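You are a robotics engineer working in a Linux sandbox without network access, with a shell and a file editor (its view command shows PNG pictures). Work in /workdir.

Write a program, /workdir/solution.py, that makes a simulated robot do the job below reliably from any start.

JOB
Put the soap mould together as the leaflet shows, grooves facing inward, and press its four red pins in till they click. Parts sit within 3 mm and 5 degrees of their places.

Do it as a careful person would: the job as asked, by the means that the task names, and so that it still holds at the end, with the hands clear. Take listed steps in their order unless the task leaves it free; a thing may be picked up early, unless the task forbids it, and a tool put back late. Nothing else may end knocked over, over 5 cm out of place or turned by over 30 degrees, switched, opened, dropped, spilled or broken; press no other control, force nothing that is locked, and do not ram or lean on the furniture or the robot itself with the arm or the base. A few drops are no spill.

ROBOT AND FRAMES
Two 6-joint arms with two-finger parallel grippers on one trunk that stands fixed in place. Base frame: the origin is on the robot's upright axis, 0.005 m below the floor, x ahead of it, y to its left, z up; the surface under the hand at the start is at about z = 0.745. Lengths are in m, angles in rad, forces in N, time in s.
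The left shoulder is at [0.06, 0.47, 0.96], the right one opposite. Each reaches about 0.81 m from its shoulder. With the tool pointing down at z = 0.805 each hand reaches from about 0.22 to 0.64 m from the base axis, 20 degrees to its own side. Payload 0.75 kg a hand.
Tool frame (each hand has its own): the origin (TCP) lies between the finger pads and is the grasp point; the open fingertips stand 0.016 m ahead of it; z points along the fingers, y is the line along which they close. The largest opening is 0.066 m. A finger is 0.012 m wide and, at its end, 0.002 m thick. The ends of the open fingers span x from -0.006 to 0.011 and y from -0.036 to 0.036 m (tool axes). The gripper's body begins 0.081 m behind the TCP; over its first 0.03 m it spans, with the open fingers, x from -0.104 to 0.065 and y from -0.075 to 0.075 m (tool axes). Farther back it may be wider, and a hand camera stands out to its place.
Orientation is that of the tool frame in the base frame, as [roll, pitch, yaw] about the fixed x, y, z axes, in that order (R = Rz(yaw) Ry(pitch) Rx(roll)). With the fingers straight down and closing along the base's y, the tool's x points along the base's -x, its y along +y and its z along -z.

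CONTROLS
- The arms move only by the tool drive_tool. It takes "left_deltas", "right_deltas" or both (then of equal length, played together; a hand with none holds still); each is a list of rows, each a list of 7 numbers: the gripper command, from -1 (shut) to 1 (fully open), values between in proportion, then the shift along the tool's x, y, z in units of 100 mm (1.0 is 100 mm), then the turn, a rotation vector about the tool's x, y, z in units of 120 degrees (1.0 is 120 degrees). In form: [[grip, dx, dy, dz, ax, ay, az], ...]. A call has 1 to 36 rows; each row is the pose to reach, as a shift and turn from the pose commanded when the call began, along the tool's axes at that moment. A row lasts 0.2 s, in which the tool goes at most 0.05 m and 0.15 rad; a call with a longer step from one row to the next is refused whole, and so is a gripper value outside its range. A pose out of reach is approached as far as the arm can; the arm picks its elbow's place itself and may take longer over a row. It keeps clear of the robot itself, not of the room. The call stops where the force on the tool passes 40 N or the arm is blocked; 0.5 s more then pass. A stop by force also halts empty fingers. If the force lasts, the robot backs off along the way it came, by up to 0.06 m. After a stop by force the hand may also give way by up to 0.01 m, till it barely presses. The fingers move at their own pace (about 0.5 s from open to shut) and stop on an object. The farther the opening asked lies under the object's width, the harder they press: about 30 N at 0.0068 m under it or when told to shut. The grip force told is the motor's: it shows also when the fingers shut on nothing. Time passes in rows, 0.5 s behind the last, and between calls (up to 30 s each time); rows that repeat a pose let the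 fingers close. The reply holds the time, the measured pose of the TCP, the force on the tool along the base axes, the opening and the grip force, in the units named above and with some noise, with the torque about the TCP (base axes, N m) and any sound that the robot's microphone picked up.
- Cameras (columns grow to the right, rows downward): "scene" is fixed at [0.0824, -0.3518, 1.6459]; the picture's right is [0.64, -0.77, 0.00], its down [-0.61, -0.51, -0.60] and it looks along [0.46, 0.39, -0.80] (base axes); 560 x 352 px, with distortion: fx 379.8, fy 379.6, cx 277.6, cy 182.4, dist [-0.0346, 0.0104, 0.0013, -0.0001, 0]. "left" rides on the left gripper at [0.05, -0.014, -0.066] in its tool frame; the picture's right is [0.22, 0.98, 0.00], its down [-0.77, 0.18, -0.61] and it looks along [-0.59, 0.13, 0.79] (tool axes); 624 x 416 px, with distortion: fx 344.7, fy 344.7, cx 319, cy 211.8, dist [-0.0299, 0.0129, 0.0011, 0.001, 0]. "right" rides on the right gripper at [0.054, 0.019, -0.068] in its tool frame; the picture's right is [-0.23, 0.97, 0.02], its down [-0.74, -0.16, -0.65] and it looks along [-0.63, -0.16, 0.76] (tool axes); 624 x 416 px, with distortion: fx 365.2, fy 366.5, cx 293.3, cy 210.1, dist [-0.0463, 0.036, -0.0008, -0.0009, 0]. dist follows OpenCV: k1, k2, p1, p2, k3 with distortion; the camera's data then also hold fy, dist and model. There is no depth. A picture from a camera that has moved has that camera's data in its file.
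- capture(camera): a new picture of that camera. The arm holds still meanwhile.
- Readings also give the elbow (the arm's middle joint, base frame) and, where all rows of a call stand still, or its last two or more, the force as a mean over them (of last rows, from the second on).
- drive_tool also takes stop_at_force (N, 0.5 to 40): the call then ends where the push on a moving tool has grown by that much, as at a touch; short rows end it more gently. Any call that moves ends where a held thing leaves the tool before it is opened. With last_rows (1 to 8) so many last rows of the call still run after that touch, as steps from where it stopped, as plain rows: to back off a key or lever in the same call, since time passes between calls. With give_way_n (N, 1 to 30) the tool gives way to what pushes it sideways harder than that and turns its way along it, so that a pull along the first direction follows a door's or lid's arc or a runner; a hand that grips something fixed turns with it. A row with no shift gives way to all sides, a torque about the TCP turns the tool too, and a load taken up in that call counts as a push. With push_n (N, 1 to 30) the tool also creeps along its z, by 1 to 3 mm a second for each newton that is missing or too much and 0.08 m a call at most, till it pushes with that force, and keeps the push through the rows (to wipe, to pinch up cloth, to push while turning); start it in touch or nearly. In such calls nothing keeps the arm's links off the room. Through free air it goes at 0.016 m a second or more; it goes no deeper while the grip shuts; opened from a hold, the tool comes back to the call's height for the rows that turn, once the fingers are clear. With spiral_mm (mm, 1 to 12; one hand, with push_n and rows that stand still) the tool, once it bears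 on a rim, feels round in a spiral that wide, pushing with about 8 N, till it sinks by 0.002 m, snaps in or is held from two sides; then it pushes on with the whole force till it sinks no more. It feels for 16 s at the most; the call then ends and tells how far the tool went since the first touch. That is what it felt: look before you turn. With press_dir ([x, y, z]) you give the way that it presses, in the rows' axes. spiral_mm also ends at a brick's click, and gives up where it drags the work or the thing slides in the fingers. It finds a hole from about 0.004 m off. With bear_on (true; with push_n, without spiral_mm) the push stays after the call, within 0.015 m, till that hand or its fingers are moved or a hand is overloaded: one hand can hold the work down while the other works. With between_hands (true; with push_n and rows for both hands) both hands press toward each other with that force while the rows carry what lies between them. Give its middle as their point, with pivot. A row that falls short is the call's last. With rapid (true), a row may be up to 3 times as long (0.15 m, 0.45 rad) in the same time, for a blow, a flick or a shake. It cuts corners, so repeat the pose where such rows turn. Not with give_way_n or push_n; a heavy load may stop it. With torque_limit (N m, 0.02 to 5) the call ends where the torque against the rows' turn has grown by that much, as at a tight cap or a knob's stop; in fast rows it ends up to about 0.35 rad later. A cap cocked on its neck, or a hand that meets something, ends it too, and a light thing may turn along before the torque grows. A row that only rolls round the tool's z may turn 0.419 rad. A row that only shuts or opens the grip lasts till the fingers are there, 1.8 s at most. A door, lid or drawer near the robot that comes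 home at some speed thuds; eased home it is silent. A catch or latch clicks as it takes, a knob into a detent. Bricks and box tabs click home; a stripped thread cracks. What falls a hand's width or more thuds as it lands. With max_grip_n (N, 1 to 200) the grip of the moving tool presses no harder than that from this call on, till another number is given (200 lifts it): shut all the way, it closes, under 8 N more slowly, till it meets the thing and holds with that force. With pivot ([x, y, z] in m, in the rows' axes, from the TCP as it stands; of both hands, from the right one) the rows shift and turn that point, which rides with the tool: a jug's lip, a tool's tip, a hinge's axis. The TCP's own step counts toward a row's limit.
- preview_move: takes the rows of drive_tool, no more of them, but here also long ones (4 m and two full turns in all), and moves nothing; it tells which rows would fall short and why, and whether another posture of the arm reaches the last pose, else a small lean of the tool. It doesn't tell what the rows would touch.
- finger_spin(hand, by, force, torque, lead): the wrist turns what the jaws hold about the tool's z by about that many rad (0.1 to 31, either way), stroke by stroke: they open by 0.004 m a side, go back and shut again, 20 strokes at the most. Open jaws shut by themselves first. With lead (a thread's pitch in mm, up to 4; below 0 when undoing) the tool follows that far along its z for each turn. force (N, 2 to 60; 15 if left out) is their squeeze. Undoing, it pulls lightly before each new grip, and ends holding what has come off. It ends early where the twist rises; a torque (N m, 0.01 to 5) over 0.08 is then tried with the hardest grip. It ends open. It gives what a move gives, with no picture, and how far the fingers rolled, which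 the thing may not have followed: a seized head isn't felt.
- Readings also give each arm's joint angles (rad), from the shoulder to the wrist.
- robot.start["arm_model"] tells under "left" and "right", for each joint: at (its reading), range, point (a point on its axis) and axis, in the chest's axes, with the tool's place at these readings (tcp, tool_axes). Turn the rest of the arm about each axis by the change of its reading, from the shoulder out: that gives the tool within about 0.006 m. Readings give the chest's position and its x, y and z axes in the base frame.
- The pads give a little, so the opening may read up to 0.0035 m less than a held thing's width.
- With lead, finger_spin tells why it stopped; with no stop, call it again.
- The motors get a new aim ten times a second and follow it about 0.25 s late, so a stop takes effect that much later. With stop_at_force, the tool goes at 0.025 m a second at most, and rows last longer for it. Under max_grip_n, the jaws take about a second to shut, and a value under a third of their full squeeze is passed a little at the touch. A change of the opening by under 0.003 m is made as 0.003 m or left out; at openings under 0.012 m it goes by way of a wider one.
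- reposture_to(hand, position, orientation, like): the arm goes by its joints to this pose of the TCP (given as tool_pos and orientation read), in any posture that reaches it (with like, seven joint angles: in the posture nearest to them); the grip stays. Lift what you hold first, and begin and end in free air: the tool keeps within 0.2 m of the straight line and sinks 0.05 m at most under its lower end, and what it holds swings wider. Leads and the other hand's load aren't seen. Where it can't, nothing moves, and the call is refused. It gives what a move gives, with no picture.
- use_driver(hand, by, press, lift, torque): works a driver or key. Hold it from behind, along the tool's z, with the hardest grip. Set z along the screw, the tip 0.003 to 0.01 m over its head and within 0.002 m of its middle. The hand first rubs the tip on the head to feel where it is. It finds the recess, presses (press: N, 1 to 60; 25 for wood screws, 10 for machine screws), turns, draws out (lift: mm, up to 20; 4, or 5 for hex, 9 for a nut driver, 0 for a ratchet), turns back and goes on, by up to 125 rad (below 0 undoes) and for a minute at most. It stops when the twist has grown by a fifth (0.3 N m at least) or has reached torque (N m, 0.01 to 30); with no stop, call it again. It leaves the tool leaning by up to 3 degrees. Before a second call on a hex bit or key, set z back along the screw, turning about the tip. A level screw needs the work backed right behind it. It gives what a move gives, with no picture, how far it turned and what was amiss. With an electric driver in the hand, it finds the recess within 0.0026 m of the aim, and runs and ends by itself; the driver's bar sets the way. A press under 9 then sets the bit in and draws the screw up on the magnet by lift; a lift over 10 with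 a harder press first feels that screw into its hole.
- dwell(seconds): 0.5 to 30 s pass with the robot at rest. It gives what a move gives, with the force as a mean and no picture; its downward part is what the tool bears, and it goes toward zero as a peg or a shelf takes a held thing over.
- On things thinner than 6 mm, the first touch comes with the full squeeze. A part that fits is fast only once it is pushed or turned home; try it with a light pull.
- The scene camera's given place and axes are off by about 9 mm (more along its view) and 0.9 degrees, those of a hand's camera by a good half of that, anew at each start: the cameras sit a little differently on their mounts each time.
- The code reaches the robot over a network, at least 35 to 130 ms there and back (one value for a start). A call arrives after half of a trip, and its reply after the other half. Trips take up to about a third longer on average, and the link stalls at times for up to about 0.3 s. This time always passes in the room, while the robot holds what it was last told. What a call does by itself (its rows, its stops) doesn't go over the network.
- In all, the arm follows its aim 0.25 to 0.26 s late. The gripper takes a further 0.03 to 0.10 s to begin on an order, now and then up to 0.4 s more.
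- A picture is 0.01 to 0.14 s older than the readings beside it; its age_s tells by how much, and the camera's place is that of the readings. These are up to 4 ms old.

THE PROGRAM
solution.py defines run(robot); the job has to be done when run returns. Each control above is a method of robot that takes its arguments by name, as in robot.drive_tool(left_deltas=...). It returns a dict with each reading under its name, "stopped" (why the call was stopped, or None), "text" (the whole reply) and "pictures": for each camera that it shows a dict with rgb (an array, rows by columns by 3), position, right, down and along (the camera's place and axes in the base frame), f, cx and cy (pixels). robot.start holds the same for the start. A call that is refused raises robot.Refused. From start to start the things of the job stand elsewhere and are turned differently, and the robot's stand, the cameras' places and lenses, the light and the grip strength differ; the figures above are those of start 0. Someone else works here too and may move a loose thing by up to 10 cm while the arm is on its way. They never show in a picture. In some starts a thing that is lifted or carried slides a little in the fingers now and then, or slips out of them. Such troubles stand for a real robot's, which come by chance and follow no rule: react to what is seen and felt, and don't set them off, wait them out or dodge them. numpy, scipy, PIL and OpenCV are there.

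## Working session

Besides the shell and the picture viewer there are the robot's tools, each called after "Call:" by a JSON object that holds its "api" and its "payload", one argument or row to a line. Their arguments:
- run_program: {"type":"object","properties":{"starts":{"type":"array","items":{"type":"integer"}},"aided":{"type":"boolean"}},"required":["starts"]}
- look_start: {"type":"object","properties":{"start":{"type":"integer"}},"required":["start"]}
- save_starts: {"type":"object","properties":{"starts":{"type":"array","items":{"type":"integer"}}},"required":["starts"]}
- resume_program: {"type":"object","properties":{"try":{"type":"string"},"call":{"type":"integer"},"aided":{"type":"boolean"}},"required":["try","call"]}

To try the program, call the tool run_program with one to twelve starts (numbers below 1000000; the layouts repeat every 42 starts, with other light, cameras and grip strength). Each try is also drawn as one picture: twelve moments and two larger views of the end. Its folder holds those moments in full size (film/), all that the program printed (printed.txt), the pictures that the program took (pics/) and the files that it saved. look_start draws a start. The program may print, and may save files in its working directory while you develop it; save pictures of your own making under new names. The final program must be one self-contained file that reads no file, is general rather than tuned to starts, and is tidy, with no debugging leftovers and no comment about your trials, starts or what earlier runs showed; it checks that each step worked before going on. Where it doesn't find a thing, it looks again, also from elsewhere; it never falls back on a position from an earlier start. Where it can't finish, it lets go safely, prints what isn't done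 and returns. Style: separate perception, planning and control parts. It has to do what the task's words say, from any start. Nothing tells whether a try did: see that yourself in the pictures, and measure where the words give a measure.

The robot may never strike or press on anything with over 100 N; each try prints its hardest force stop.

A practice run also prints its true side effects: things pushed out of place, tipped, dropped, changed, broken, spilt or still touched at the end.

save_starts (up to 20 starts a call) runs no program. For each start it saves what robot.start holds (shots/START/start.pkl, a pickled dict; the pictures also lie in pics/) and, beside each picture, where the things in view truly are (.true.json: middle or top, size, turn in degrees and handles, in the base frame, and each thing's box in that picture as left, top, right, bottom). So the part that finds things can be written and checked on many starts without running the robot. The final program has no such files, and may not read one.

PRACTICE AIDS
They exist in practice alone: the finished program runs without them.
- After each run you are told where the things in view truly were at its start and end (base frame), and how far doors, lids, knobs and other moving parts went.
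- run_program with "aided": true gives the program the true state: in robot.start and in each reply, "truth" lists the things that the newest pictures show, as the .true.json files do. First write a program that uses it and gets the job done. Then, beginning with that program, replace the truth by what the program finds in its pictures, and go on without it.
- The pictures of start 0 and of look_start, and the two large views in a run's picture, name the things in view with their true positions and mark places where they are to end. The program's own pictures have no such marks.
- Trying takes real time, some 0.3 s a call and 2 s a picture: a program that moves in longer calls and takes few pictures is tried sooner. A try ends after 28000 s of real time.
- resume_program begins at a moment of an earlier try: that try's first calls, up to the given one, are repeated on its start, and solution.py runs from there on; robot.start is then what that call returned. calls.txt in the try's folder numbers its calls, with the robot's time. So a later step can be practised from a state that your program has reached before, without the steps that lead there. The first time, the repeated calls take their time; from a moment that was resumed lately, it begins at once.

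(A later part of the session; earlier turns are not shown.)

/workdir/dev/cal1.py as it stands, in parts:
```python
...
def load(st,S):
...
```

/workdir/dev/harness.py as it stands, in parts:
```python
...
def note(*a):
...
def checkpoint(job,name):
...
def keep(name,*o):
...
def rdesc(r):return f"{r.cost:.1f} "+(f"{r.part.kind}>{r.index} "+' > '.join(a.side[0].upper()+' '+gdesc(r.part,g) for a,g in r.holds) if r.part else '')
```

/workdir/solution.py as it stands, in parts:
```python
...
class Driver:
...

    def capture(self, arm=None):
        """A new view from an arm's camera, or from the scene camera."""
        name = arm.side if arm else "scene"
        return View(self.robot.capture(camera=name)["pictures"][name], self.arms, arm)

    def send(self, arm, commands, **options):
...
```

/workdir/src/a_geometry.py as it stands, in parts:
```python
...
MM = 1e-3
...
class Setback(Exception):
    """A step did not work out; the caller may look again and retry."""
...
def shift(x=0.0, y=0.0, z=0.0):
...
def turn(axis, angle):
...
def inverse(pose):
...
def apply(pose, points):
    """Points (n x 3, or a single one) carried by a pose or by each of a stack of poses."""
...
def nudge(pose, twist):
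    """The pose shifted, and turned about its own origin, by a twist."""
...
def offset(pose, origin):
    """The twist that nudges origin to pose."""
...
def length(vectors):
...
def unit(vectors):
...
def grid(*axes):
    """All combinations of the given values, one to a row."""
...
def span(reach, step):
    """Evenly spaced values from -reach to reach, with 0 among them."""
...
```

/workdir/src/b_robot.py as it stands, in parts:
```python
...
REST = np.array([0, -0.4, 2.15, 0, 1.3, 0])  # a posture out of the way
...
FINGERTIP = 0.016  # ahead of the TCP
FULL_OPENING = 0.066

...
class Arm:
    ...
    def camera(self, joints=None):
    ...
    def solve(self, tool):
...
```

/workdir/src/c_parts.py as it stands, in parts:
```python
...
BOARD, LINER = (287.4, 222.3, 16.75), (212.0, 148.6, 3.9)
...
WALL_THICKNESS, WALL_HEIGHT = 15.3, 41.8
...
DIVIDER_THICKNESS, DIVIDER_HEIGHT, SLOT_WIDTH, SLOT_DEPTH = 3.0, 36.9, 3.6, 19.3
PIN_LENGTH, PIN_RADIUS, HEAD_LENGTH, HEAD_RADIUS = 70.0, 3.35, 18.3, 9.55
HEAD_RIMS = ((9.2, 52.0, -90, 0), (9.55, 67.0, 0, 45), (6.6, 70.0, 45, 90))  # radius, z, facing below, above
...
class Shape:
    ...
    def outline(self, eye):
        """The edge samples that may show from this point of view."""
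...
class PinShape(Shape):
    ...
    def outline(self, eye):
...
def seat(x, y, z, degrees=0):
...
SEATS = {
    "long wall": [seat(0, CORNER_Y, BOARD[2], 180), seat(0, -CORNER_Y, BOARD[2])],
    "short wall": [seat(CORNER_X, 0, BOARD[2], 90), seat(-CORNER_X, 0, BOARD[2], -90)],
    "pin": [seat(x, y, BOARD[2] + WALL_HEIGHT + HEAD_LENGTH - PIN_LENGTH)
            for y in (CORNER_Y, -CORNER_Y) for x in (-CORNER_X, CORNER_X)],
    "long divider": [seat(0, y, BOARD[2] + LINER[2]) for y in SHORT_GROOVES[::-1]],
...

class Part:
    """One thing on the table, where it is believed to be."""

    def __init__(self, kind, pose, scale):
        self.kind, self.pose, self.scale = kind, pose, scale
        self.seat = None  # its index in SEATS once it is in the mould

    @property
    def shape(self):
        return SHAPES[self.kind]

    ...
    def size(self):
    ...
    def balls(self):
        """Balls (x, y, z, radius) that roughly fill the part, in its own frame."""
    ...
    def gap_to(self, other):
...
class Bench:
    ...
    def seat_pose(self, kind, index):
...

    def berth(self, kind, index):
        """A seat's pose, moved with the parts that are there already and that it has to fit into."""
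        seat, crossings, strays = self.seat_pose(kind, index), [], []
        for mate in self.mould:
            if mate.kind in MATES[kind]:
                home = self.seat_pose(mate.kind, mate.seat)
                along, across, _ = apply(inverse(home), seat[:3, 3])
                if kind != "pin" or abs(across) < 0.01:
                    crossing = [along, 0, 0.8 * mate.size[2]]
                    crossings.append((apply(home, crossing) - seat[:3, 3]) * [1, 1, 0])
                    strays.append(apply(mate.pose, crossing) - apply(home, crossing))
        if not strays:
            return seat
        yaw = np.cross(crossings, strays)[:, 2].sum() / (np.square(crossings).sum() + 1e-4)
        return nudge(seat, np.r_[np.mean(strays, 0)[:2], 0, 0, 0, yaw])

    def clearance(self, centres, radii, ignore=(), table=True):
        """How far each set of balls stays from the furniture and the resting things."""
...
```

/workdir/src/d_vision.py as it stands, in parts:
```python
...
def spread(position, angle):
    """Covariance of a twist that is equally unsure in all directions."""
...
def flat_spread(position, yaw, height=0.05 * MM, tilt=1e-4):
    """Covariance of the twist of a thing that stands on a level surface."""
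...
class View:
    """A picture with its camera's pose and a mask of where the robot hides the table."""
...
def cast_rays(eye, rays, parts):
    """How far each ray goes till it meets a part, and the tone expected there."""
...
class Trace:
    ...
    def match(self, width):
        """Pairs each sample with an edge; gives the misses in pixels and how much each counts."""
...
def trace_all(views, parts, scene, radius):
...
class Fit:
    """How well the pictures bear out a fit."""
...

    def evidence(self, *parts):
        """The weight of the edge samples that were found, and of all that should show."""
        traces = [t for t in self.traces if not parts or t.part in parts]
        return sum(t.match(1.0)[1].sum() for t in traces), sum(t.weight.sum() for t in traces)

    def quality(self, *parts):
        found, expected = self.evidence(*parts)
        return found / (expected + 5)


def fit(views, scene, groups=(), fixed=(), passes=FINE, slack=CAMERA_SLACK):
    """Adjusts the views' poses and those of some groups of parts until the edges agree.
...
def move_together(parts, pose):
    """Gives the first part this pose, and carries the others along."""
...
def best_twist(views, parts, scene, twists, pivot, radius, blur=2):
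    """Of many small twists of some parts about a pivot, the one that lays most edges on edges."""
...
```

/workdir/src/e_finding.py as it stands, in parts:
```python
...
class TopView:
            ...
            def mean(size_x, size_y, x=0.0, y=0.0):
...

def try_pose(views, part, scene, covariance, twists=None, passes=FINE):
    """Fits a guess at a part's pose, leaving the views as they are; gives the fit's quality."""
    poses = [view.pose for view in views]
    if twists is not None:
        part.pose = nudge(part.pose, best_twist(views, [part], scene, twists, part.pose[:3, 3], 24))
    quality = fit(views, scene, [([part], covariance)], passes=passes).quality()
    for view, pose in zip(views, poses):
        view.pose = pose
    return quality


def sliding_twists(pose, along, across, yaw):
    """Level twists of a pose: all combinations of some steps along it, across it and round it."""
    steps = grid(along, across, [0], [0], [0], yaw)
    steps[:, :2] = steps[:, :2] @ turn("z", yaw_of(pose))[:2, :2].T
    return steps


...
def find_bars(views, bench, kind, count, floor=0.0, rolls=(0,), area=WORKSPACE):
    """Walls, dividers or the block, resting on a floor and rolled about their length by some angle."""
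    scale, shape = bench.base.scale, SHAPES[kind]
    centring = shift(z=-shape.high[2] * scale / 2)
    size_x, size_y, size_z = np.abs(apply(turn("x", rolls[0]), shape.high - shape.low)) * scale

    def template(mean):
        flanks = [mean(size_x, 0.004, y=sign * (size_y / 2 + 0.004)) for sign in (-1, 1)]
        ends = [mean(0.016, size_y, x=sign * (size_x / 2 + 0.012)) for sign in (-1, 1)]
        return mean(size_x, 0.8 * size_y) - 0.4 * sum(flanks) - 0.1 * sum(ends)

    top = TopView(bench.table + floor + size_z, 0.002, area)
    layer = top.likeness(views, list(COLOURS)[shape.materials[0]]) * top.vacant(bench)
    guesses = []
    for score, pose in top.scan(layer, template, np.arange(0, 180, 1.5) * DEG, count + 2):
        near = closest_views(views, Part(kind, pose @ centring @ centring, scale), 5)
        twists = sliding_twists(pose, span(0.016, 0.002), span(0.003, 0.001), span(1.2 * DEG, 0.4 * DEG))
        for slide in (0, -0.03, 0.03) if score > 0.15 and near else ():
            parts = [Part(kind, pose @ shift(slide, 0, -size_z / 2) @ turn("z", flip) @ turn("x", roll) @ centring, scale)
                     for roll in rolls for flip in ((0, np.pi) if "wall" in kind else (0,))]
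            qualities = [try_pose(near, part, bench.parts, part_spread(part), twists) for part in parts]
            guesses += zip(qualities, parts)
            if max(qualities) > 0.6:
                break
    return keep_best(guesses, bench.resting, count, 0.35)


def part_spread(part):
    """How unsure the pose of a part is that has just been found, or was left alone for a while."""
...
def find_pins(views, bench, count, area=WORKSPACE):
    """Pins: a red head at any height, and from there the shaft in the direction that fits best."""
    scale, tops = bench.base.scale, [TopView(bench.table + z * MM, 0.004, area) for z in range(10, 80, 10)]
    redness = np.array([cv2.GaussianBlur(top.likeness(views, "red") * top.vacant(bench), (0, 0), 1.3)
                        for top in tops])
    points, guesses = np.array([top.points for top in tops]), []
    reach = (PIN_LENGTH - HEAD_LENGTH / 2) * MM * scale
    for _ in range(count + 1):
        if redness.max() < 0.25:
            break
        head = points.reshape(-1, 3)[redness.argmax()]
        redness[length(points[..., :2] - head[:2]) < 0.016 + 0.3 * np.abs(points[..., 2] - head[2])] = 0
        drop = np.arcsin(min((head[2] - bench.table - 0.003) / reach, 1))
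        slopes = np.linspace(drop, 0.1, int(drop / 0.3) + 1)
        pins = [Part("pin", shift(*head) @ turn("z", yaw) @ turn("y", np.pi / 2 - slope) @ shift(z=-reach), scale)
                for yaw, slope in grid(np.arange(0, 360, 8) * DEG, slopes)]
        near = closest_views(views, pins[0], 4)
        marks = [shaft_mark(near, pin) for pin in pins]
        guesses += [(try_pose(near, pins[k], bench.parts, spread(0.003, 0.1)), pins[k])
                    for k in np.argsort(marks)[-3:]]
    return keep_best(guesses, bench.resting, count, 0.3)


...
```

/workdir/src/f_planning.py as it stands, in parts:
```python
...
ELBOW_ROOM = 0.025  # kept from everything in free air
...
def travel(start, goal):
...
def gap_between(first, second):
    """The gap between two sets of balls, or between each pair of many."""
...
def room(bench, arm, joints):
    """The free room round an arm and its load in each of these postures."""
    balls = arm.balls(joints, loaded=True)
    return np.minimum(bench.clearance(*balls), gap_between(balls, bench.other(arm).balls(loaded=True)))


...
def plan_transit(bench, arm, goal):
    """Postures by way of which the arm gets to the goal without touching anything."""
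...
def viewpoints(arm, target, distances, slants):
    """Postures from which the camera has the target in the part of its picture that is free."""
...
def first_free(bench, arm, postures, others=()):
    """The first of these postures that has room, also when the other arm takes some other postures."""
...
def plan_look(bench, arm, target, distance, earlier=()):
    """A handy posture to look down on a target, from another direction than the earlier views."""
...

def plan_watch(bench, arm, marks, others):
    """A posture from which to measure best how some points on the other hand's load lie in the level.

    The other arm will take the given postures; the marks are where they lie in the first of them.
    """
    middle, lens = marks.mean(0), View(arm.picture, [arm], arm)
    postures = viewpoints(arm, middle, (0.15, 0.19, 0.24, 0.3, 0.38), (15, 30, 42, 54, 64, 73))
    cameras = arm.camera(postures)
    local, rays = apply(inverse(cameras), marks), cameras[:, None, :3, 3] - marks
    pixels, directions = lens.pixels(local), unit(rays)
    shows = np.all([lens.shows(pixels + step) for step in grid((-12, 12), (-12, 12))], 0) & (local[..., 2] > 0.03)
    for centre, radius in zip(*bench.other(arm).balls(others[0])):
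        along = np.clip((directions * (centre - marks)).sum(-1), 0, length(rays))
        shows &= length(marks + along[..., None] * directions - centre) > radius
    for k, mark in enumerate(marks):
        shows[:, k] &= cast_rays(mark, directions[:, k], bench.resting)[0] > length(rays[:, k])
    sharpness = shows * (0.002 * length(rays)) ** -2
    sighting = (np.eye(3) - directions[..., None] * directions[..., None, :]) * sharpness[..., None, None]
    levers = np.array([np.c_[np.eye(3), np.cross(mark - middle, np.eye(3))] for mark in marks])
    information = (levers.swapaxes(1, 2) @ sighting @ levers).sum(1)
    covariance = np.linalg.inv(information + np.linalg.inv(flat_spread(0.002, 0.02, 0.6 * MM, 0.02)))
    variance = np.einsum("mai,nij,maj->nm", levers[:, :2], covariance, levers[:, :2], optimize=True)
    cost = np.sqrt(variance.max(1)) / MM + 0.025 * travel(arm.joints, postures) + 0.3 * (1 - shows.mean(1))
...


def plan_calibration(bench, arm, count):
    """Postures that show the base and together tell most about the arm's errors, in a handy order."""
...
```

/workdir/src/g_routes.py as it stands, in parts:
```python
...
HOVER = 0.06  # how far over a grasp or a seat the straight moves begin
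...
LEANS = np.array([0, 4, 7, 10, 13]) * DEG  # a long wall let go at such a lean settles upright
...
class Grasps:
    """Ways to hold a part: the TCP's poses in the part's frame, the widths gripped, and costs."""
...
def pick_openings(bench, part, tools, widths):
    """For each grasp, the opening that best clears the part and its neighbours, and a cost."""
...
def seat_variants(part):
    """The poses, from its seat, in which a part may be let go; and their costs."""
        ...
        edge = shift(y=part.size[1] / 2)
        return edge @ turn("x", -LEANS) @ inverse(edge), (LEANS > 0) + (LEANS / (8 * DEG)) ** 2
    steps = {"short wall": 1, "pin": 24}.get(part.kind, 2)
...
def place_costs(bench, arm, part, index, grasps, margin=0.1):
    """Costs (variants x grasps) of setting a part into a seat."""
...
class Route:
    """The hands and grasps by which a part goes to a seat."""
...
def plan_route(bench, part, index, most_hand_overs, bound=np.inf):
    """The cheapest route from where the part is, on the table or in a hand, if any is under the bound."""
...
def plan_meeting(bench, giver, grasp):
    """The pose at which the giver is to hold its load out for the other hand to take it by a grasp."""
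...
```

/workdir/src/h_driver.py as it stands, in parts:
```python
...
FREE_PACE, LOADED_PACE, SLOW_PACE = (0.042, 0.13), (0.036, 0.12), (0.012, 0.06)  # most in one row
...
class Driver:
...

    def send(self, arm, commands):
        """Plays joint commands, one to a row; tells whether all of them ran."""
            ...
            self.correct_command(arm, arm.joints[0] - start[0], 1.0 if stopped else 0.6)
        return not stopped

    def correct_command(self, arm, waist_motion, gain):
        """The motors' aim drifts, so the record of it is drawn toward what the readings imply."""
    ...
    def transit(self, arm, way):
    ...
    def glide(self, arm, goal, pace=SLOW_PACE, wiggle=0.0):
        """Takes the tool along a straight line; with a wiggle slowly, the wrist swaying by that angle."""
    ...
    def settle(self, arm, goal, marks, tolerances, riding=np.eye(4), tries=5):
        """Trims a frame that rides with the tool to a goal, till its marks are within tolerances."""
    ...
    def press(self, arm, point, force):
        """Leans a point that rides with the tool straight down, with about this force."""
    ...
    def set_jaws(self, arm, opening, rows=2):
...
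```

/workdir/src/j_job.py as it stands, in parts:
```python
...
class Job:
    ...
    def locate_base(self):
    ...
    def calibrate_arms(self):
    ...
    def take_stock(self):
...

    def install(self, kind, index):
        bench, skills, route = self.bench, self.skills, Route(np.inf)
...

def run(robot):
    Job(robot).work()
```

View /workdir/start0/pics/000_scene.png

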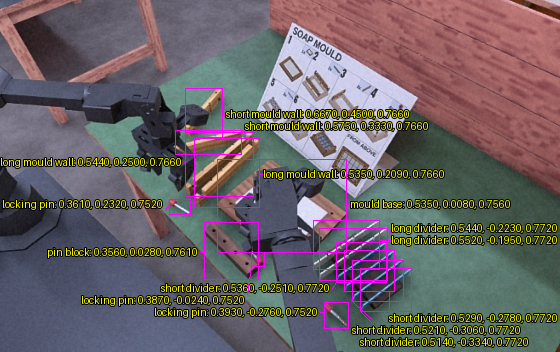

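```bash
cd /workdir && grep -E "ROUTE|PLACED|CRASH|END|grip|hold" runs/012_start0/notes.txt | cut -c1-200 | head -80; ls runs/012_start0 | grep -v "^k_" | head -80; sed -n 280,288p src/d_vision.py
```

```text
  78  119.7 ROUTE 11.3 long wall>0 L x14 z21 t-0d > R x-84 z21 t-35d
  84  138.5  grip 14.400 15.311 30.100
  86  140.5  hold 0.659 [-0.1 -0.3 0.9 0.5 1.9 -2.2] 14.400
  90  147.5  hold 0.669 [-0.1 -0.3 -0.2 -2.2 1.1 0.3] 14.400
  97  155.4  grip 14.400 15.311 29.600
 102  158.9  hold 0.640 [0.4 -0.3 0.1 4.1 -9.0 -3.7] 14.400
 107  169.2  hold 0.697 [-1.3 -0.3 -1.6 -2.4 25.3 6.0] 14.400
 146  186.6 PLACED long wall 0 0.315 [1.0 -0.5 0.3 1.0 2.6 0.5 1.0 0.3 0.4]
 146  186.6 ROUTE 0.4 long wall>1 L x-14 z21 t-15d
 152  196.1  grip 14.800 15.311 30.400
 154  198.3  hold 0.611 [-0.4 0.3 0.2 5.8 -15.4 3.5] 14.800
 158  208.1  hold 0.716 [-0.1 0.0 0.4 -8.7 10.7 -2.4] 14.800
 184  220.9 PLACED long wall 1 0.664 [0.9 -0.4 -0.1 0.9 0.3 0.3 0.9 -0.1 0.1]
 184  220.9 ROUTE 5.8 short wall>0 L x42 z21 t15u > R x-14 z21 t-35d
 193  231.7  grip 14.400 15.311 30.300
 195  233.7  hold 0.581 [0.1 0.1 0.2 2.7 12.3 0.5] 14.400
 201  249.3  hold 0.628 [0.8 0.2 0.6 2.3 -39.2 -2.7] 14.400
 205  254.9  grip 14.400 15.311 30.200
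 210  258.2  hold 0.718 [-0.5 -0.1 0.1 0.6 -8.0 2.0] 14.400
 214  264.4  hold 0.649 [0.1 -0.2 1.3 -1.6 12.2 -2.1] 14.400
 256  282.8 PLACED short wall 0 0.703 [0.7 0.1 -0.2 0.7 -0.1 0.2 0.6 0.1 -0.0]
 256  282.8 ROUTE 1.1 short wall>1 L x28 z21 t-0d
 263  293.7  grip 14.800 15.311 30.600
 265  295.6  hold 0.689 [0.0 0.1 0.3 2.1 -10.3 2.9] 14.800
 269  304.7  hold 0.639 [-0.1 0.0 -0.0 -3.3 8.2 -1.5] 14.800
 292  316.7 PLACED short wall 1 0.737 [-0.1 0.6 0.4 -0.1 0.8 -0.2 0.0 0.3 0.1]
 292  316.7 ROUTE 0.7 pin>0 L h58 a48u
 301  328.7  grip 17.600 19.114 30.400
 303  330.9  hold 0.437 [1.8 -0.1 -2.9 -0.8 -20.5 -0.5] 17.600
 307  339.9  hold 0.495 [-1.2 0.4 2.7 20.3 -21.0 8.5] 17.600
 330  352.0 PLACED pin 0 0.123 [1.4 -0.7 0.4 1.5 -1.0 0.4]
 330  352.0 ROUTE 2.6 pin>1 R h58 a48u
 337  362.2  grip 17.600 19.114 30.000
 339  364.1  hold 0.385 [-0.2 0.3 2.6 2.5 -32.7 0.9] 17.600
 343  370.0  hold 0.535 [0.4 0.3 -1.7 -5.4 30.2 -1.9] 17.600
 366  383.3 PLACED pin 1 0.060 [0.3 -0.4 0.9 0.4 -0.4 0.9]
 366  383.3 ROUTE 5.5 pin>2 R h22 a85d > L h56 a0d
 376  396.9  grip 6.400 6.705 30.100
 378  398.9  hold 0.094 [0.0 -0.0 -0.0 0.0 0.0 0.0] 6.400
 382  405.3  hold 0.560 [-0.7 -0.1 -3.7 0.2 39.0 2.0] 6.400
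 385  410.1  grip 17.600 19.114 29.600
 390  413.6  hold 0.338 [-0.5 -0.0 1.2 1.0 4.9 -0.0] 17.600
 394  423.0  hold 0.528 [1.1 -0.0 -0.2 8.4 -66.9 -0.3] 17.600
 420  436.1 PLACED pin 2 0.213 [-0.0 -0.9 2.1 -0.0 -1.0 2.1]
 420  436.1 ROUTE 7.2 pin>3 L h23 a100d > R h56 a0d
 429  451.3  grip 6.400 6.705 30.200
 431  453.2  hold 0.114 [-0.0 -0.0 0.0 0.0 0.0 0.0] 6.400
 435  459.3  hold 0.312 [8.3 0.5 -1.5 -5.3 -43.8 -6.5] 6.400
 441  466.9  grip 17.600 19.114 30.300
 446  470.7  hold 0.179 [-0.0 0.0 0.0 0.0 0.0 0.0] 17.600
 451  485.9  hold 0.337 [1.3 0.2 -3.3 3.9 -18.0 0.1] 17.600
 483  502.0 PLACED pin 3 0.325 [-0.6 -0.4 0.7 -0.9 -0.3 0.7]
 483  502.0 ROUTE 3.3 long divider>0 R x56 z23 t35d
 492  515.7  grip 2.400 3.002 30.400
 494  517.7  hold 0.546 [-0.8 0.1 -2.5 4.4 0.1 -1.0] 2.400
 499  532.7  hold 0.347 [4.9 -0.2 3.7 0.4 34.3 -5.4] 2.400
 541  553.0 PLACED long divider 0 0.171 [-0.3 -0.4 -1.7 -0.3 0.4 1.5 -0.8 -0.3 -0.1]
 541  553.0 ROUTE 1.7 long divider>1 R x56 z16 t15u
 550  564.3  grip 1.600 3.002 30.100
 552  566.3  hold 0.524 [-0.5 -0.3 1.8 -13.6 9.2 -5.9] 1.600
 557  580.0  hold 0.558 [2.1 0.2 -1.5 3.9 -70.9 -4.1] 1.600
 599  599.5 PLACED long divider 1 0.446 [-0.7 0.3 -0.1 -0.7 0.2 1.7 -1.0 0.4 0.8]
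 599  599.5 ROUTE 6.3 short divider>0 R x14 z23 t41d > L x-42 z16 t-15u
 608  611.8  grip 2.000 3.002 29.900
 610  613.7  hold 0.439 [4.9 0.5 -7.9 20.8 -24.6 9.4] 2.000
 615  624.8  hold 0.496 [-1.2 -0.7 7.9 -0.5 52.6 -1.8] 2.000
 619  630.3  grip 1.600 3.002 30.000
 624  634.0  hold 0.612 [-1.3 -0.3 -3.9 6.7 -23.1 3.5] 1.600
 630  650.8  hold 0.484 [-0.7 0.0 0.9 2.8 -30.4 7.4] 1.600
 659  665.6 PLACED short divider 0 0.136 [-0.4 -0.0 0.7 -0.4 1.3 0.3 -0.3 0.7 0.5]
 659  665.6 ROUTE 6.9 short divider>1 R x28 z16 t15u > L x-42 z23 t-27d
 668  679.8  grip 2.400 3.002 29.800
 670  682.0  hold 0.549 [-1.3 -0.2 5.3 -3.9 21.3 -0.5] 2.400
 675  694.8  hold 0.225 [-0.0 0.0 0.0 0.0 0.0 0.0] 2.400
 680  700.9  grip 1.600 3.002 30.300
 685  704.6  hold 0.347 [2.4 0.1 5.5 -6.7 -27.3 -1.6] 1.600
 689  710.6  hold 0.511 [-4.8 0.4 -8.7 2.9 7.4 -3.0] 1.600
 709  723.5 PLACED short divider 1 0.032 [-0.1 -0.6 -0.1 -0.1 0.2 -0.0 -0.1 -0.2 -0.1]
 709  723.5 ROUTE 3.5 short divider>2 R x42 z23 t27u
 712  732.8 CRASH Traceback (most recent call last):
calls.txt
ck_0078_survey.pkl
ck_0102_held.pkl
ck_0111_over.pkl
ck_0146_long_wall0.pkl
ck_0154_held.pkl
ck_0162_over.pkl
ck_0184_long_wall1.pkl
ck_0210_held.pkl
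ck_0218_over.pkl
ck_0256_short_wall0.pkl
ck_0265_held.pkl
ck_0273_over.pkl
ck_0292_short_wall1.pkl
ck_0303_held.pkl
ck_0311_over.pkl
ck_0330_pin0.pkl
ck_0339_held.pkl
ck_0347_over.pkl
ck_0366_pin1.pkl
ck_0390_held.pkl
ck_0398_over.pkl
ck_0420_pin2.pkl
ck_0446_held.pkl
ck_0455_over.pkl
ck_0483_pin3.pkl
ck_0494_held.pkl
ck_0503_over.pkl
ck_0541_long_divider0.pkl
ck_0552_held.pkl
ck_0561_over.pkl
ck_0599_long_divider1.pkl
ck_0624_held.pkl
ck_0634_over.pkl
ck_0659_short_divider0.pkl
ck_0685_held.pkl
ck_0693_over.pkl
ck_0709_short_divider1.pkl
film
film.png
notes.txt
pics
printed.txt
rec.pkl
solution.py
    slopes = np.concatenate([trace.slopes(pivot) for trace in traces])
    response = np.concatenate([trace.response * trace.weight[:, None] for trace in traces])
    stride = 1 + len(slopes) * len(twists) // 4_000_000
    slopes, response = slopes[::stride], response[::stride].astype(np.float32)
    response = cv2.GaussianBlur(cv2.dilate(response, np.ones((1, 2 * blur + 1))), (4 * blur + 1, 1), blur)
    response[:, [0, -1]] = 0
    column = np.clip(2 * (twists @ slopes.T + radius) + 0.5, 0, response.shape[1] - 1).astype(np.int16)
    modesty = 1 - 0.08 * length(twists / (np.abs(twists).max(0) + 1e-3))
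    return twists[(response[np.arange(len(slopes)), column].sum(1) * modesty).argmax()]
```

```bash
cd /workdir && python - <<'EOF'
import re
def sub(f,a,b,n=1):
    s=open(f).read();assert a in s,(f,a);open(f,'w').write(s.replace(a,b) if n==0 else s.replace(a,b,n))
sub('src/h_driver.py','''    def send(self, arm, commands):''','''    def capture(self, arm=None):
        name = arm.side if arm else "scene"
        return View(self.robot.capture(camera=name)["pictures"][name], self.arms, arm)

    def send(self, arm, commands):''')
sub('src/h_driver.py','''        return not stopped

''','''        for hand in self.arms:
            if hand.load and hand.opening < EMPTY_OPENING:
                raise Setback(f"the {hand.load.kind} slipped out of the {hand.side} hand")
        return not stopped

''')
sub('src/b_robot.py','FULL_OPENING = 0.066','FULL_OPENING, EMPTY_OPENING = 0.066, 0.0009')
sub('src/d_vision.py','found / (expected + 5)','found / (expected + 15)')
sub('src/c_parts.py','70.0, 3.35, 18.3','70.0, 3.55, 18.3')
sub('src/c_parts.py','''

class Part:''','''# How high over its seat each kind first meets them.
GATES = {"long wall": LINER[2], "short wall": WALL_HEIGHT, "pin": PIN_LENGTH - HEAD_LENGTH,
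         "long divider": WALL_HEIGHT - LINER[2], "short divider": WALL_HEIGHT - LINER[2]}


class Part:''')
f='src/e_finding.py'
s=open(f).read()
a=s.index('def try_pose');b=s.index('def sliding_twists')
s=s[:a]+'''def try_pose(views, parts, scene, covariance, twists=None):
    """Fits a guess at the pose of some parts, leaving the views as they are; gives its quality."""
    poses, pose = [view.pose for view in views], parts[0].pose
    if twists is not None:
        move_together(parts, nudge(pose, best_twist(views, parts, scene, twists, pose[:3, 3], 24)))
    quality = fit(views, scene, [(parts, covariance)]).quality()
    for view, pose in zip(views, poses):
        view.pose = pose
    return quality


'''+s[b:]
s=s.replace('try_pose(near, part, ','try_pose(near, [part], ').replace('try_pose(near, pins[k], ','try_pose(near, [pins[k]], ')
open(f,'w').write(s)

f='src/f_planning.py'
s=open(f).read()
a=s.index('def plan_watch');b=s.index('def plan_calibration')
s=s[:a]+'''def levers(points, pivot):
    """How each point moves (3 x 6) with a twist about the pivot."""
    return np.array([np.c_[np.eye(3), np.cross(point - pivot, np.eye(3))] for point in points])


def plan_watch(bench, arm, others):
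    """A posture from which to measure best where the other hand's load is.

    The other arm will take the given postures; the first of them is the one that matters most.
    """
    holder, lens = bench.other(arm), View(arm.picture, [arm], arm)
    part = Part(holder.load.kind, holder.tool(others[0]) @ holder.hold, holder.load.scale)
    rows = part.shape.outline(np.array([1.0, 0, 1]))
    rows = rows[np.linspace(0, len(rows) - 1, 36).astype(int)]
    points, tangents = apply(part.pose, rows[:, :3] * part.scale), rows[:, 3:6] @ part.pose[:3, :3].T
    postures = viewpoints(arm, part.middle, (0.15, 0.19, 0.24, 0.3, 0.38), (15, 30, 42, 54, 64, 73))
    cameras = arm.camera(postures)
    local, rays = apply(inverse(cameras), points), cameras[:, None, :3, 3] - points
    pixels, directions, distances = lens.pixels(local), unit(rays), length(rays)
    shows = np.all([lens.shows(pixels + step) for step in grid((-12, 12), (-12, 12))], 0)
    for centre, radius in zip(*holder.balls(others[0])):
        along = np.clip((directions * (centre - points)).sum(-1), 0, distances)
        shows &= length(points + along[..., None] * directions - centre) > radius
    for k, point in enumerate(points):
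        shows[:, k] &= cast_rays(point, directions[:, k], bench.resting)[0] > distances[:, k]
    normals = np.cross(tangents, directions) * (shows / (0.002 * distances))[..., None]
    slopes = np.einsum("nka,kai->nki", normals, levers(points, part.pose[:3, 3]))
    prior = hold_spread(holder.tool(others[0]), part)
    covariance = np.linalg.inv(slopes.swapaxes(1, 2) @ slopes + np.linalg.inv(prior))
    marks = levers(apply(part.pose, part.marks[:-1]), part.pose[:3, 3]) * [[1], [1], [0.6]]
    variance = np.einsum("mai,nij,maj->nm", marks, covariance, marks, optimize=True)
    edge_on = np.maximum(0.5 - np.abs(directions.mean(1) @ part.pose[:3, 1]), 0) * (part.kind != "pin")
    cost = np.sqrt(variance.max(1)) / MM + 0.025 * travel(arm.joints, postures) + edge_on - 0.4 * shows.mean(1)
    posture = first_free(bench, arm, postures[np.argsort(cost)], others)
    k = np.argmin(length(postures - posture)); note(" watcher", np.sqrt(variance[k].max()) / MM, shows[k].mean(), rays[k].mean(0) @ part.pose[:3, :3] / MM)  #DBG
    return posture


'''+s[b:]
s=s.replace('''    return np.minimum(bench.clearance(*balls), gap_between(balls, bench.other(arm).balls(loaded=True)))''','''    aloft = (balls[0][..., 2] - balls[1]).min(-1) - bench.table - WALL_HEIGHT * MM  # over things unknown
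    apart = gap_between(balls, bench.other(arm).balls(loaded=True))
    return np.minimum.reduce([bench.clearance(*balls), aloft, apart])''')
open(f,'w').write(s)
EOF
mv src/j_job.py src/k_job.py; mv src/i_skills.py src/j_skills.py; mv src/h_driver.py src/i_driver.py; mv src/g_routes.py src/h_routes.py; mv src/f_planning.py src/g_planning.py
cat > src/f_tracking.py <<'EOF'
# ==================================================================================================
# Perception: keeping track of the loose parts, the mould and the hands' loads
# ==================================================================================================

POOR, GOOD = 0.3, 0.45  # qualities of a fit


def hold_basis(tool, part):
    """Turns twists about the fingertips, along the tool's axes, into twists of a held part."""
    axes, lever = tool[:3, :3], part.pose[:3, 3] - apply(tool, [0, 0, 0.01])
    return np.block([[axes, np.cross(axes.T, lever).T], [np.zeros((3, 3)), axes]])


def hold_spread(tool, part, looseness=1.0):
    """How unsure a held part's pose is: mostly along the pads, and a little by the arm's readings."""
    basis = hold_basis(tool, part) * looseness * [0.003, 0.0005, 0.003, 0.02, 0.06, 0.012]
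    return basis @ basis.T + spread(0.3 * MM, 0.0015)


def pad_twists(tool, part, along, deep, pitch):
    """Twists of a part between the pads: all combinations of some steps along x and z and round y."""
    return grid(along, [0], deep, [0], pitch, [0]) @ hold_basis(tool, part).T


def find_load(views, bench, arm):
    """Searches for how the load lies between the fingers, first near where it was, then widely."""
    part, tool = arm.load, arm.tool()

    def attempt(x, z, pitch):
        part.pose = tool @ shift(x, 0, z + 0.01) @ turn("y", pitch) @ shift(z=-0.01) @ arm.hold
        twists = pad_twists(tool, part, span(0.007, 0.001), span(0.007, 0.001), span(0.09, 0.01))
        return try_pose(views, [part], bench.parts, hold_spread(tool, part), twists), part.pose

    quality, pose = attempt(0, 0, 0)
    first = quality  #DBG
    slips = grid(span(0.024, 0.012), (0, 0.012, -0.012), span(0.48, 0.16))
    for slip in slips[np.argsort(length(slips * [1, 1, 0.06]))[1:]]:
        if quality > GOOD:
            break
        found = attempt(*slip)
        if found[0] > quality + 0.06:
            quality, pose = found
    note(" load", first, quality, offset(inverse(tool) @ pose @ inverse(arm.hold), np.eye(4)) * 1e3, arm.opening / MM)  #DBG
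    if quality > POOR:
        arm.hold = inverse(tool) @ pose
    part.pose = tool @ arm.hold
    return quality > POOR


def follow(views, bench, parts, reach=0.008):
    """Looks for some resting parts near where they were; leaves them there if the fit is poor."""
    before = parts[0].pose
    twists = sliding_twists(before, span(reach, reach / 6), span(reach, reach / 8), span(6 * reach, reach))
    quality = try_pose(views, parts, bench.parts, part_spread(parts[0]), twists)
    note("  follow", parts[0].kind, len(parts), quality, offset(parts[0].pose, before) * 1e3)  #DBG
    if quality < POOR:
        move_together(parts, before)
    return quality > POOR


def belied(views, bench, parts):
    """Whether some parts should show well in the views, but don't."""
    found, expected = Fit(trace_all(views, parts, bench.parts, 4), None).evidence(width=2.0)
    return expected > 40 and found < POOR * expected


def track_part(views, bench, part):
    """Fits a loose part and its neighbours anew; tells whether it is still about where it was."""
    loose = [other for other in bench.resting if other not in bench.mould and other.kind != "leaflet"]
    for holder in loose:
        if holder.kind == "holder" and part.gap_to(holder) < 0:
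            follow(views, bench, [part] + [other for other in loose
                                           if other is not part and other.gap_to(holder) < -0.002])
    for other in loose:
        if other is not part and part.gap_to(other) < 0.04:
            follow(views, bench, [other], 0.003)
    found = follow(views, bench, [part])
    keep("part", views, part, bench.parts)  #DBG
    return found


def track_mould(views, bench, arm=None):
    """Fits the mould as a whole, then part by part together with an arm's load."""
    mould, pinned = bench.mould, sum(part.kind == "pin" for part in bench.mould) > 1
    before = bench.base.pose  #DBG
    for part in mould[1:]:
        if pinned and part.checked:
            part.pose = bench.seat_pose(part.kind, part.seat)
    if belied(views, bench, mould) and not follow(views, bench, mould):
        raise Setback("the mould is not where it was")
    fit(views, bench.parts, [(mould, flat_spread(0.4 * MM, 0.002))])
    groups = [([arm.load], hold_spread(arm.tool(), arm.load, 0.3))] if arm else []
    for part in mould[1:]:
        if part.checked and not pinned and belied(views, bench, [part]):
            follow(views, bench, [part])
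        play = flat_spread(0.15 * MM, 0.0015) if pinned else flat_spread(0.3 * MM, 0.003)
        groups.append(([part], play if part.checked else spread(0.001, 0.01)))
    result = fit(views, bench.parts, groups, [bench.base])
    note("  mould", result.quality(*mould), offset(bench.base.pose, before)[[0, 1, 5]] * 1e3, *[bench.misses(p)[:2, :2] / MM for p in mould if "wall" in p.kind])  #DBG
    if arm:
        arm.hold = inverse(arm.tool()) @ arm.load.pose
    return result
EOF
cat > src/j_skills.py <<'EOF'
# ==================================================================================================
# Control: looking, picking and handing over
# ==================================================================================================

TIP_AND_PALM = np.array([[0, 0, 0.01], [0, 0, -0.05], [0.06, 0, 0.01]])  # marks to steer a hand by


class Skills:
    def __init__(self, driver, bench):
        self.driver, self.bench = driver, bench

    def go(self, arm, posture):
        """Takes an arm to a posture through free air, sending the other one to rest if need be."""
        other = self.bench.other(arm)
        if not other.load and gap_between(arm.balls(posture, loaded=True), other.balls()) < ELBOW_ROOM:
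            self.driver.transit(other, plan_transit(self.bench, other, REST))
        try:
            way = plan_transit(self.bench, arm, posture)
        except Setback:
            if other.load:
                raise
            self.driver.transit(other, plan_transit(self.bench, other, REST))
            way = plan_transit(self.bench, arm, posture)
        self.driver.transit(arm, way)

    def look(self, arm, target, distance, earlier=()):
        self.driver.jaws[arm] = FULL_OPENING
        self.go(arm, plan_look(self.bench, arm, target, distance, earlier))
        return self.driver.capture(arm)

    def reach(self, arm, goal, tolerance):
        """Takes the open hand straight to a pose, to within a tolerance across its fingers."""
        tolerances = np.array([[2, 1, 2], [9, 4, 9], [9, 3, 9]]) * tolerance
        if not self.driver.glide(arm, goal) or self.driver.push[arm] > 5:
            raise Setback(f"the {arm.side} hand met something")
        self.driver.settle(arm, goal, TIP_AND_PALM, tolerances, tries=3)

    def rise(self, arm, height=HOVER):
        self.driver.glide(arm, shift(z=height) @ arm.tool())

    def grip(self, arm, part, width):
        self.driver.set_jaws(arm, 0, rows=4)
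        note(" grip", arm.opening / MM, width / MM, self.driver.reading[f"{arm.side}_gripper_force"])  #DBG
        if not max(width - 0.0055, EMPTY_OPENING) < arm.opening < width + 0.003:
            self.driver.set_jaws(arm, max(width, arm.opening) + 0.012)
            raise Setback(f"the {arm.side} hand missed the {part.kind}")
        arm.load, arm.hold = part, inverse(arm.tool()) @ part.pose

    def release(self, arm, room):
        arm.load = None
        self.driver.set_jaws(arm, min(arm.opening + room, FULL_OPENING), rows=3)

    def pick(self, arm, part, grasp):
        driver, bench = self.driver, self.bench
        overview = self.look(arm, part.middle, 0.15 + 0.3 * part.size[0])
        if not track_part([overview], bench, part):
            raise Setback(f"the {part.kind} is not where it was")
        self.go(arm, arm.solve(shift(z=HOVER) @ part.pose @ grasp.poses))
        close_up = driver.capture(arm)
        if not track_part([overview, close_up], bench, part) or belied([close_up], bench, [part]):
            raise Setback(f"the {part.kind} has been moved")
        goal = part.pose @ grasp.poses
        driver.jaws[arm] = pick_openings(bench, part, goal[None], grasp.widths[None])[0][0]
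        self.reach(arm, shift(z=0.03) @ goal, 1.2 * MM)
        self.reach(arm, goal, 0.8 * MM)
        self.grip(arm, part, grasp.widths)
        self.rise(arm, HOVER + 0.01)

    def hand_over(self, giver, grasp):
        driver, bench = self.driver, self.bench
        taker, part = bench.other(giver), giver.load
        driver.jaws[taker] = FULL_OPENING
        self.go(giver, giver.solve(plan_meeting(bench, giver, grasp) @ inverse(giver.hold)))
        self.go(taker, plan_watch(bench, taker, [giver.joints]))
        views = [driver.capture(taker), driver.capture(giver)]
        find_load(views, bench, giver)
        self.go(taker, taker.solve(part.pose @ grasp.poses @ shift(z=-HOVER)))
        views.append(driver.capture(taker))
        found = find_load(views, bench, giver)
        keep("hold", views, part, bench.parts)  #DBG
        if not found:
            raise Setback(f"the {part.kind} cannot be made out in the {giver.side} hand")
        goal = part.pose @ grasp.poses
        driver.jaws[taker] = grasp.widths + 0.014
        try:
            self.reach(taker, goal @ shift(z=-0.03), 2 * MM)
            self.reach(taker, goal, 0.8 * MM)
            self.grip(taker, part, grasp.widths)
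            self.release(giver, 0.018)
        finally:
            idle = giver if taker.load else taker
            driver.glide(idle, idle.tool() @ shift(z=-HOVER), LOADED_PACE)


# ==================================================================================================
# Control: setting a part into its seat while the other hand's camera watches
# ==================================================================================================

STEP_DOWN = 0.008  # so little that a part which is caught bears only a few newtons


class Fitting:
    """One hand's work of setting its load into a seat."""

    def __init__(self, skills, arm, index):
        self.skills, self.driver, self.bench = skills, skills.driver, skills.bench
        self.arm, self.part, self.index = arm, arm.load, index
        self.gate, self.is_pin = GATES[self.part.kind] * MM * self.part.scale, self.part.kind == "pin"
        self.variant = self.choose_variant()

    def choose_variant(self):
        held = Grasps(inverse(self.arm.hold)[None], np.array([self.arm.opening + 0.002]), None)
        costs = place_costs(self.bench, self.arm, self.part, self.index, held, 0.03)
        if not np.isfinite(costs.min()):
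            raise Setback(f"the {self.part.kind} has slid too far in the fingers")
        return seat_variants(self.part)[0][costs.argmin()]

    def goal(self, height):
        """Where the part should be at a height over its seat; a pin draws the walls there with it."""
        place = self.bench.seat_pose if self.is_pin and height < 0.7 * self.gate else self.bench.berth
        return shift(z=height) @ place(self.part.kind, self.index) @ self.variant

    def height(self):
        """How far the highest of the part's leading points is over its place."""
        marks = self.part.marks[:-1]
        return (apply(self.part.pose, marks) - apply(self.goal(0), marks))[:, 2].max()

    def move_to(self, height, wiggle=0.0):
        self.driver.glide(self.arm, self.goal(height) @ inverse(self.arm.hold), wiggle=wiggle)

    def watch(self):
        views = [self.driver.capture(arm) for arm in self.bench.arms]
        found = find_load(views, self.bench, self.arm)
        keep("watch", views, self.part, self.bench.parts)  #DBG
        if not found:
            raise Setback(f"the {self.part.kind} cannot be made out in the {self.arm.side} hand")
        track_mould(views, self.bench, self.arm)
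        note(" AT", (apply(self.part.pose, self.part.marks) - apply(self.goal(0), self.part.marks)) @ self.goal(0)[:3, :3] / MM, "push", self.driver.push[self.arm])  #DBG
        keep("watch", views, self.part, self.bench.parts)  #DBG

    def approach(self):
        arm, watcher = self.arm, self.bench.other(self.arm)
        heights = self.gate + 0.004, 0, HOVER + 0.015
        postures = [arm.solve(self.goal(height) @ inverse(arm.hold)) for height in heights]
        self.skills.go(arm, postures[-1])
        self.driver.jaws[watcher] = FULL_OPENING
        self.skills.go(watcher, plan_watch(self.bench, watcher, postures))
        self.watch()
        self.variant = self.choose_variant()
        self.move_to(self.gate + 0.012)
        self.watch()

    def line_up(self, height):
        marks = self.part.marks
        tolerances = np.array([[0.7, 0.55, 1.8]] * (len(marks) - 1) + [[2, 1.2, 9]]) * MM
        self.move_to(height)
        for _ in range(3):
            self.driver.settle(self.arm, self.goal(height), marks, tolerances, self.arm.hold)
            self.watch()
            if self.driver.settle(self.arm, self.goal(height), marks, 1.4 * tolerances, self.arm.hold, 0):
                break

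    def sink(self, wiggle, home):
        """Lowers the part step by step till it is under a height, or is caught; tells which."""
        while (height := self.height()) > home:
            aim = height - STEP_DOWN if height > STEP_DOWN + 0.001 else -0.003
            self.move_to(aim, wiggle)
            self.watch()
            if self.height() > max(aim + 0.0035, home):
                return False
        return True

    def insert(self):
        height, home = self.gate + 0.003, 0.008 if self.is_pin else 0.0018
        for attempt in range(10):
            self.line_up(height)
            wiggle = 0 if self.part.kind == "long wall" else min(0.005 + 0.002 * attempt, 0.012)
            if self.sink(wiggle, home):
                note("INSERTED", self.part.kind, self.index, "attempt", attempt)  #DBG
                return
            note("CAUGHT", self.part.kind, self.index, self.height() / MM)  #DBG
            checkpoint(self.skills.job, "caught")  #DBG
            height = self.height() + 0.003
            self.move_to(height + 0.004)
            self.watch()
        raise Setback(f"the {self.part.kind} does not go in")

    def click_in(self):
        clicks = self.driver.clicks
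        for force in (8, 14, 20, 26, 32):
            self.driver.press(self.arm, self.part.middle, force)
            note(" press", force, self.driver.push[self.arm], self.height() / MM, np.array(self.driver.reading[f"{self.arm.side}_ft_force"]))  #DBG
            if self.driver.clicks > clicks:
                break
        self.driver.press(self.arm, self.part.middle, -1)

    def inspect(self):
        """Measures where the part has come to rest, now that it has been let go."""
        part, bench = self.part, self.bench
        part.seat, part.checked = self.index, False
        if part.kind == "long wall":
            part.pose = part.pose @ inverse(self.variant)
        views = [self.driver.capture(arm) for arm in bench.arms]
        follow(views, bench, [part], 0.004)
        result = track_mould(views, bench)
        note("PLACED", part.kind, self.index, result.quality(part), bench.misses(part) / MM)  #DBG
        keep("placed", views, part, bench.parts)  #DBG
        part.checked = True

    def perform(self):
        self.approach()
        checkpoint(self.skills.job, "over")  #DBG
        self.insert()
        if self.is_pin:
            self.click_in()
        self.skills.release(self.arm, 0.026 if self.part.kind == "long wall" else 0.014)
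        self.skills.rise(self.arm)
        self.driver.set_jaws(self.arm, FULL_OPENING, rows=1)
        self.inspect()
EOF
python - <<'EOF'
def sub(f,a,b):
    s=open(f).read();assert a in s,(f,a);open(f,'w').write(s.replace(a,b,1))
sub('src/d_vision.py','def evidence(self, *parts):','def evidence(self, *parts, width=1.0):')
sub('src/d_vision.py','sum(t.match(1.0)[1].sum() for t in traces)','sum(t.match(width)[1].sum() for t in traces)')
sub('src/c_parts.py','''once it is in the mould
''','''once it is in the mould
        self.checked = False  # whether it has been seen to sit there properly
''')
sub('src/c_parts.py','''    def berth(self''','''    def misses(self, part):
        """How far a seated part's marks are off their places, along the seat's axes."""
        return apply(inverse(self.seat_pose(part.kind, part.seat)) @ part.pose, part.marks) - part.marks

    def berth(self''')
sub('src/h_routes.py','''        return edge @ turn("x", -LEANS) @ inverse(edge),''','''        return shift(y=-0.4 * MM) @ edge @ turn("x", -LEANS) @ inverse(edge),''')
f='src/k_job.py';s=open(f).read()
a=s.index('    def install');b=s.index('def run(robot)')
s=s[:a]+'''    def open_seats(self):
        taken = [(part.kind, part.seat) for part in self.bench.parts]
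        return [(kind, k) for kind, seats in SEATS.items() for k in range(len(seats)) if (kind, k) not in taken]

    def advance(self):
        """Takes the next step toward filling one of the seats whose turn it is."""
        bench, skills, route = self.bench, self.skills, Route(np.inf)
        seats = self.open_seats()
        kind, loads = seats[0][0], [arm.load for arm in bench.arms if arm.load]
        for index in [index for each, index in seats if each == kind]:
            for part in loads or [part for part in bench.parts if part.kind == kind and part.seat is None]:
                found = plan_route(bench, part, index, 2, route.cost)
                route = found if found.part else route
            if route.part and "long" in kind:
                break
        note("ROUTE", harness.rdesc(route))  #DBG
        if not route.part:
            raise Setback(f"no way to put in a {kind}")
        arm, grasp = route.holds[0]
        if not loads:
            skills.pick(arm, route.part, grasp)
        elif len(route.holds) > 1:
            skills.hand_over(arm, route.holds[1][1])
        else:
            Fitting(skills, arm, route.index).perform()

    def work(self):
        if self.bench.outline is None:
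            self.locate_base()
            self.calibrate_arms()
            self.take_stock()
            checkpoint(self, "survey")  #DBG
        self.cal = self.survey = None
        while self.open_seats():
            self.advance()
            checkpoint(self, f"step{14 - len(self.open_seats())}")  #DBG


'''+s[b:]
open(f,'w').write(s)
EOF
cat dev/t_route.py; python tools/build.py
```

```text
from load import *
from harness import rdesc
for f in sorted(glob.glob('/workdir/runs/01*/found.pkl')):
    if len(sys.argv)>1 and f.split('start')[1].split('/')[0] not in sys.argv[1:]:continue
    b=undump(f).bench;print(f[-20:],b.base.pose[:3,3],yaw_of(b.base.pose)/DEG)
    for kind,seats in SEATS.items():
        for i in range(len(seats)):
            t=time.time();best=Route(np.inf);free=[p for p in b.parts if p.kind==kind and p.seat is None]
            for p in free:
                r=plan_route(b,p,i,2,best.cost)
                if r.part:best=r
            lean=''
            if best.part and kind=='long wall':a,g=best.holds[-1];lean=LEANS[place_costs(b,a,best.part,i,g[None]).argmin()]/DEG
            print('   ',kind if not best.part else '',rdesc(best),lean,f'({time.time()-t:.1f}s)')
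            if free:p=best.part or free[0];p.seat=i;p.pose=b.seat_pose(kind,i)
{}
2072 lines
```

```bash
cd /workdir && python - <<'EOF'
def sub(f,a,b):
    s=open(f).read();assert a in s,(f,a);open(f,'w').write(s.replace(a,b,1))
sub('src/j_skills.py','''        part.seat, part.checked = self.index, False
        if part.kind == "long wall":
            part.pose = part.pose @ inverse(self.variant)
''','''        part.pose, part.seat, part.checked = part.pose @ inverse(self.variant), self.index, False
''')
EOF
cat > tools/sub.py <<'EOF'
import glob
def sub(f,a,b):
    f=glob.glob('/workdir/src/'+f+'*')[0] if '/' not in f else f
    s=open(f).read();assert s.count(a)==1,(f,s.count(a),a);open(f,'w').write(s.replace(a,b))
def between(f,a,b,new):
    f=glob.glob('/workdir/src/'+f+'*')[0] if '/' not in f else f
    s=open(f).read();i=s.index(a);j=s.index(b,i+1) if b else len(s);open(f,'w').write(s[:i]+new+s[j:])
EOF
rm -rf runs/004_* runs/010_*; python tools/build.py; df -h . | tail -1
```

```text
{}
2070 lines
/dev/vda        252G  4.0G   78G   5% /
```

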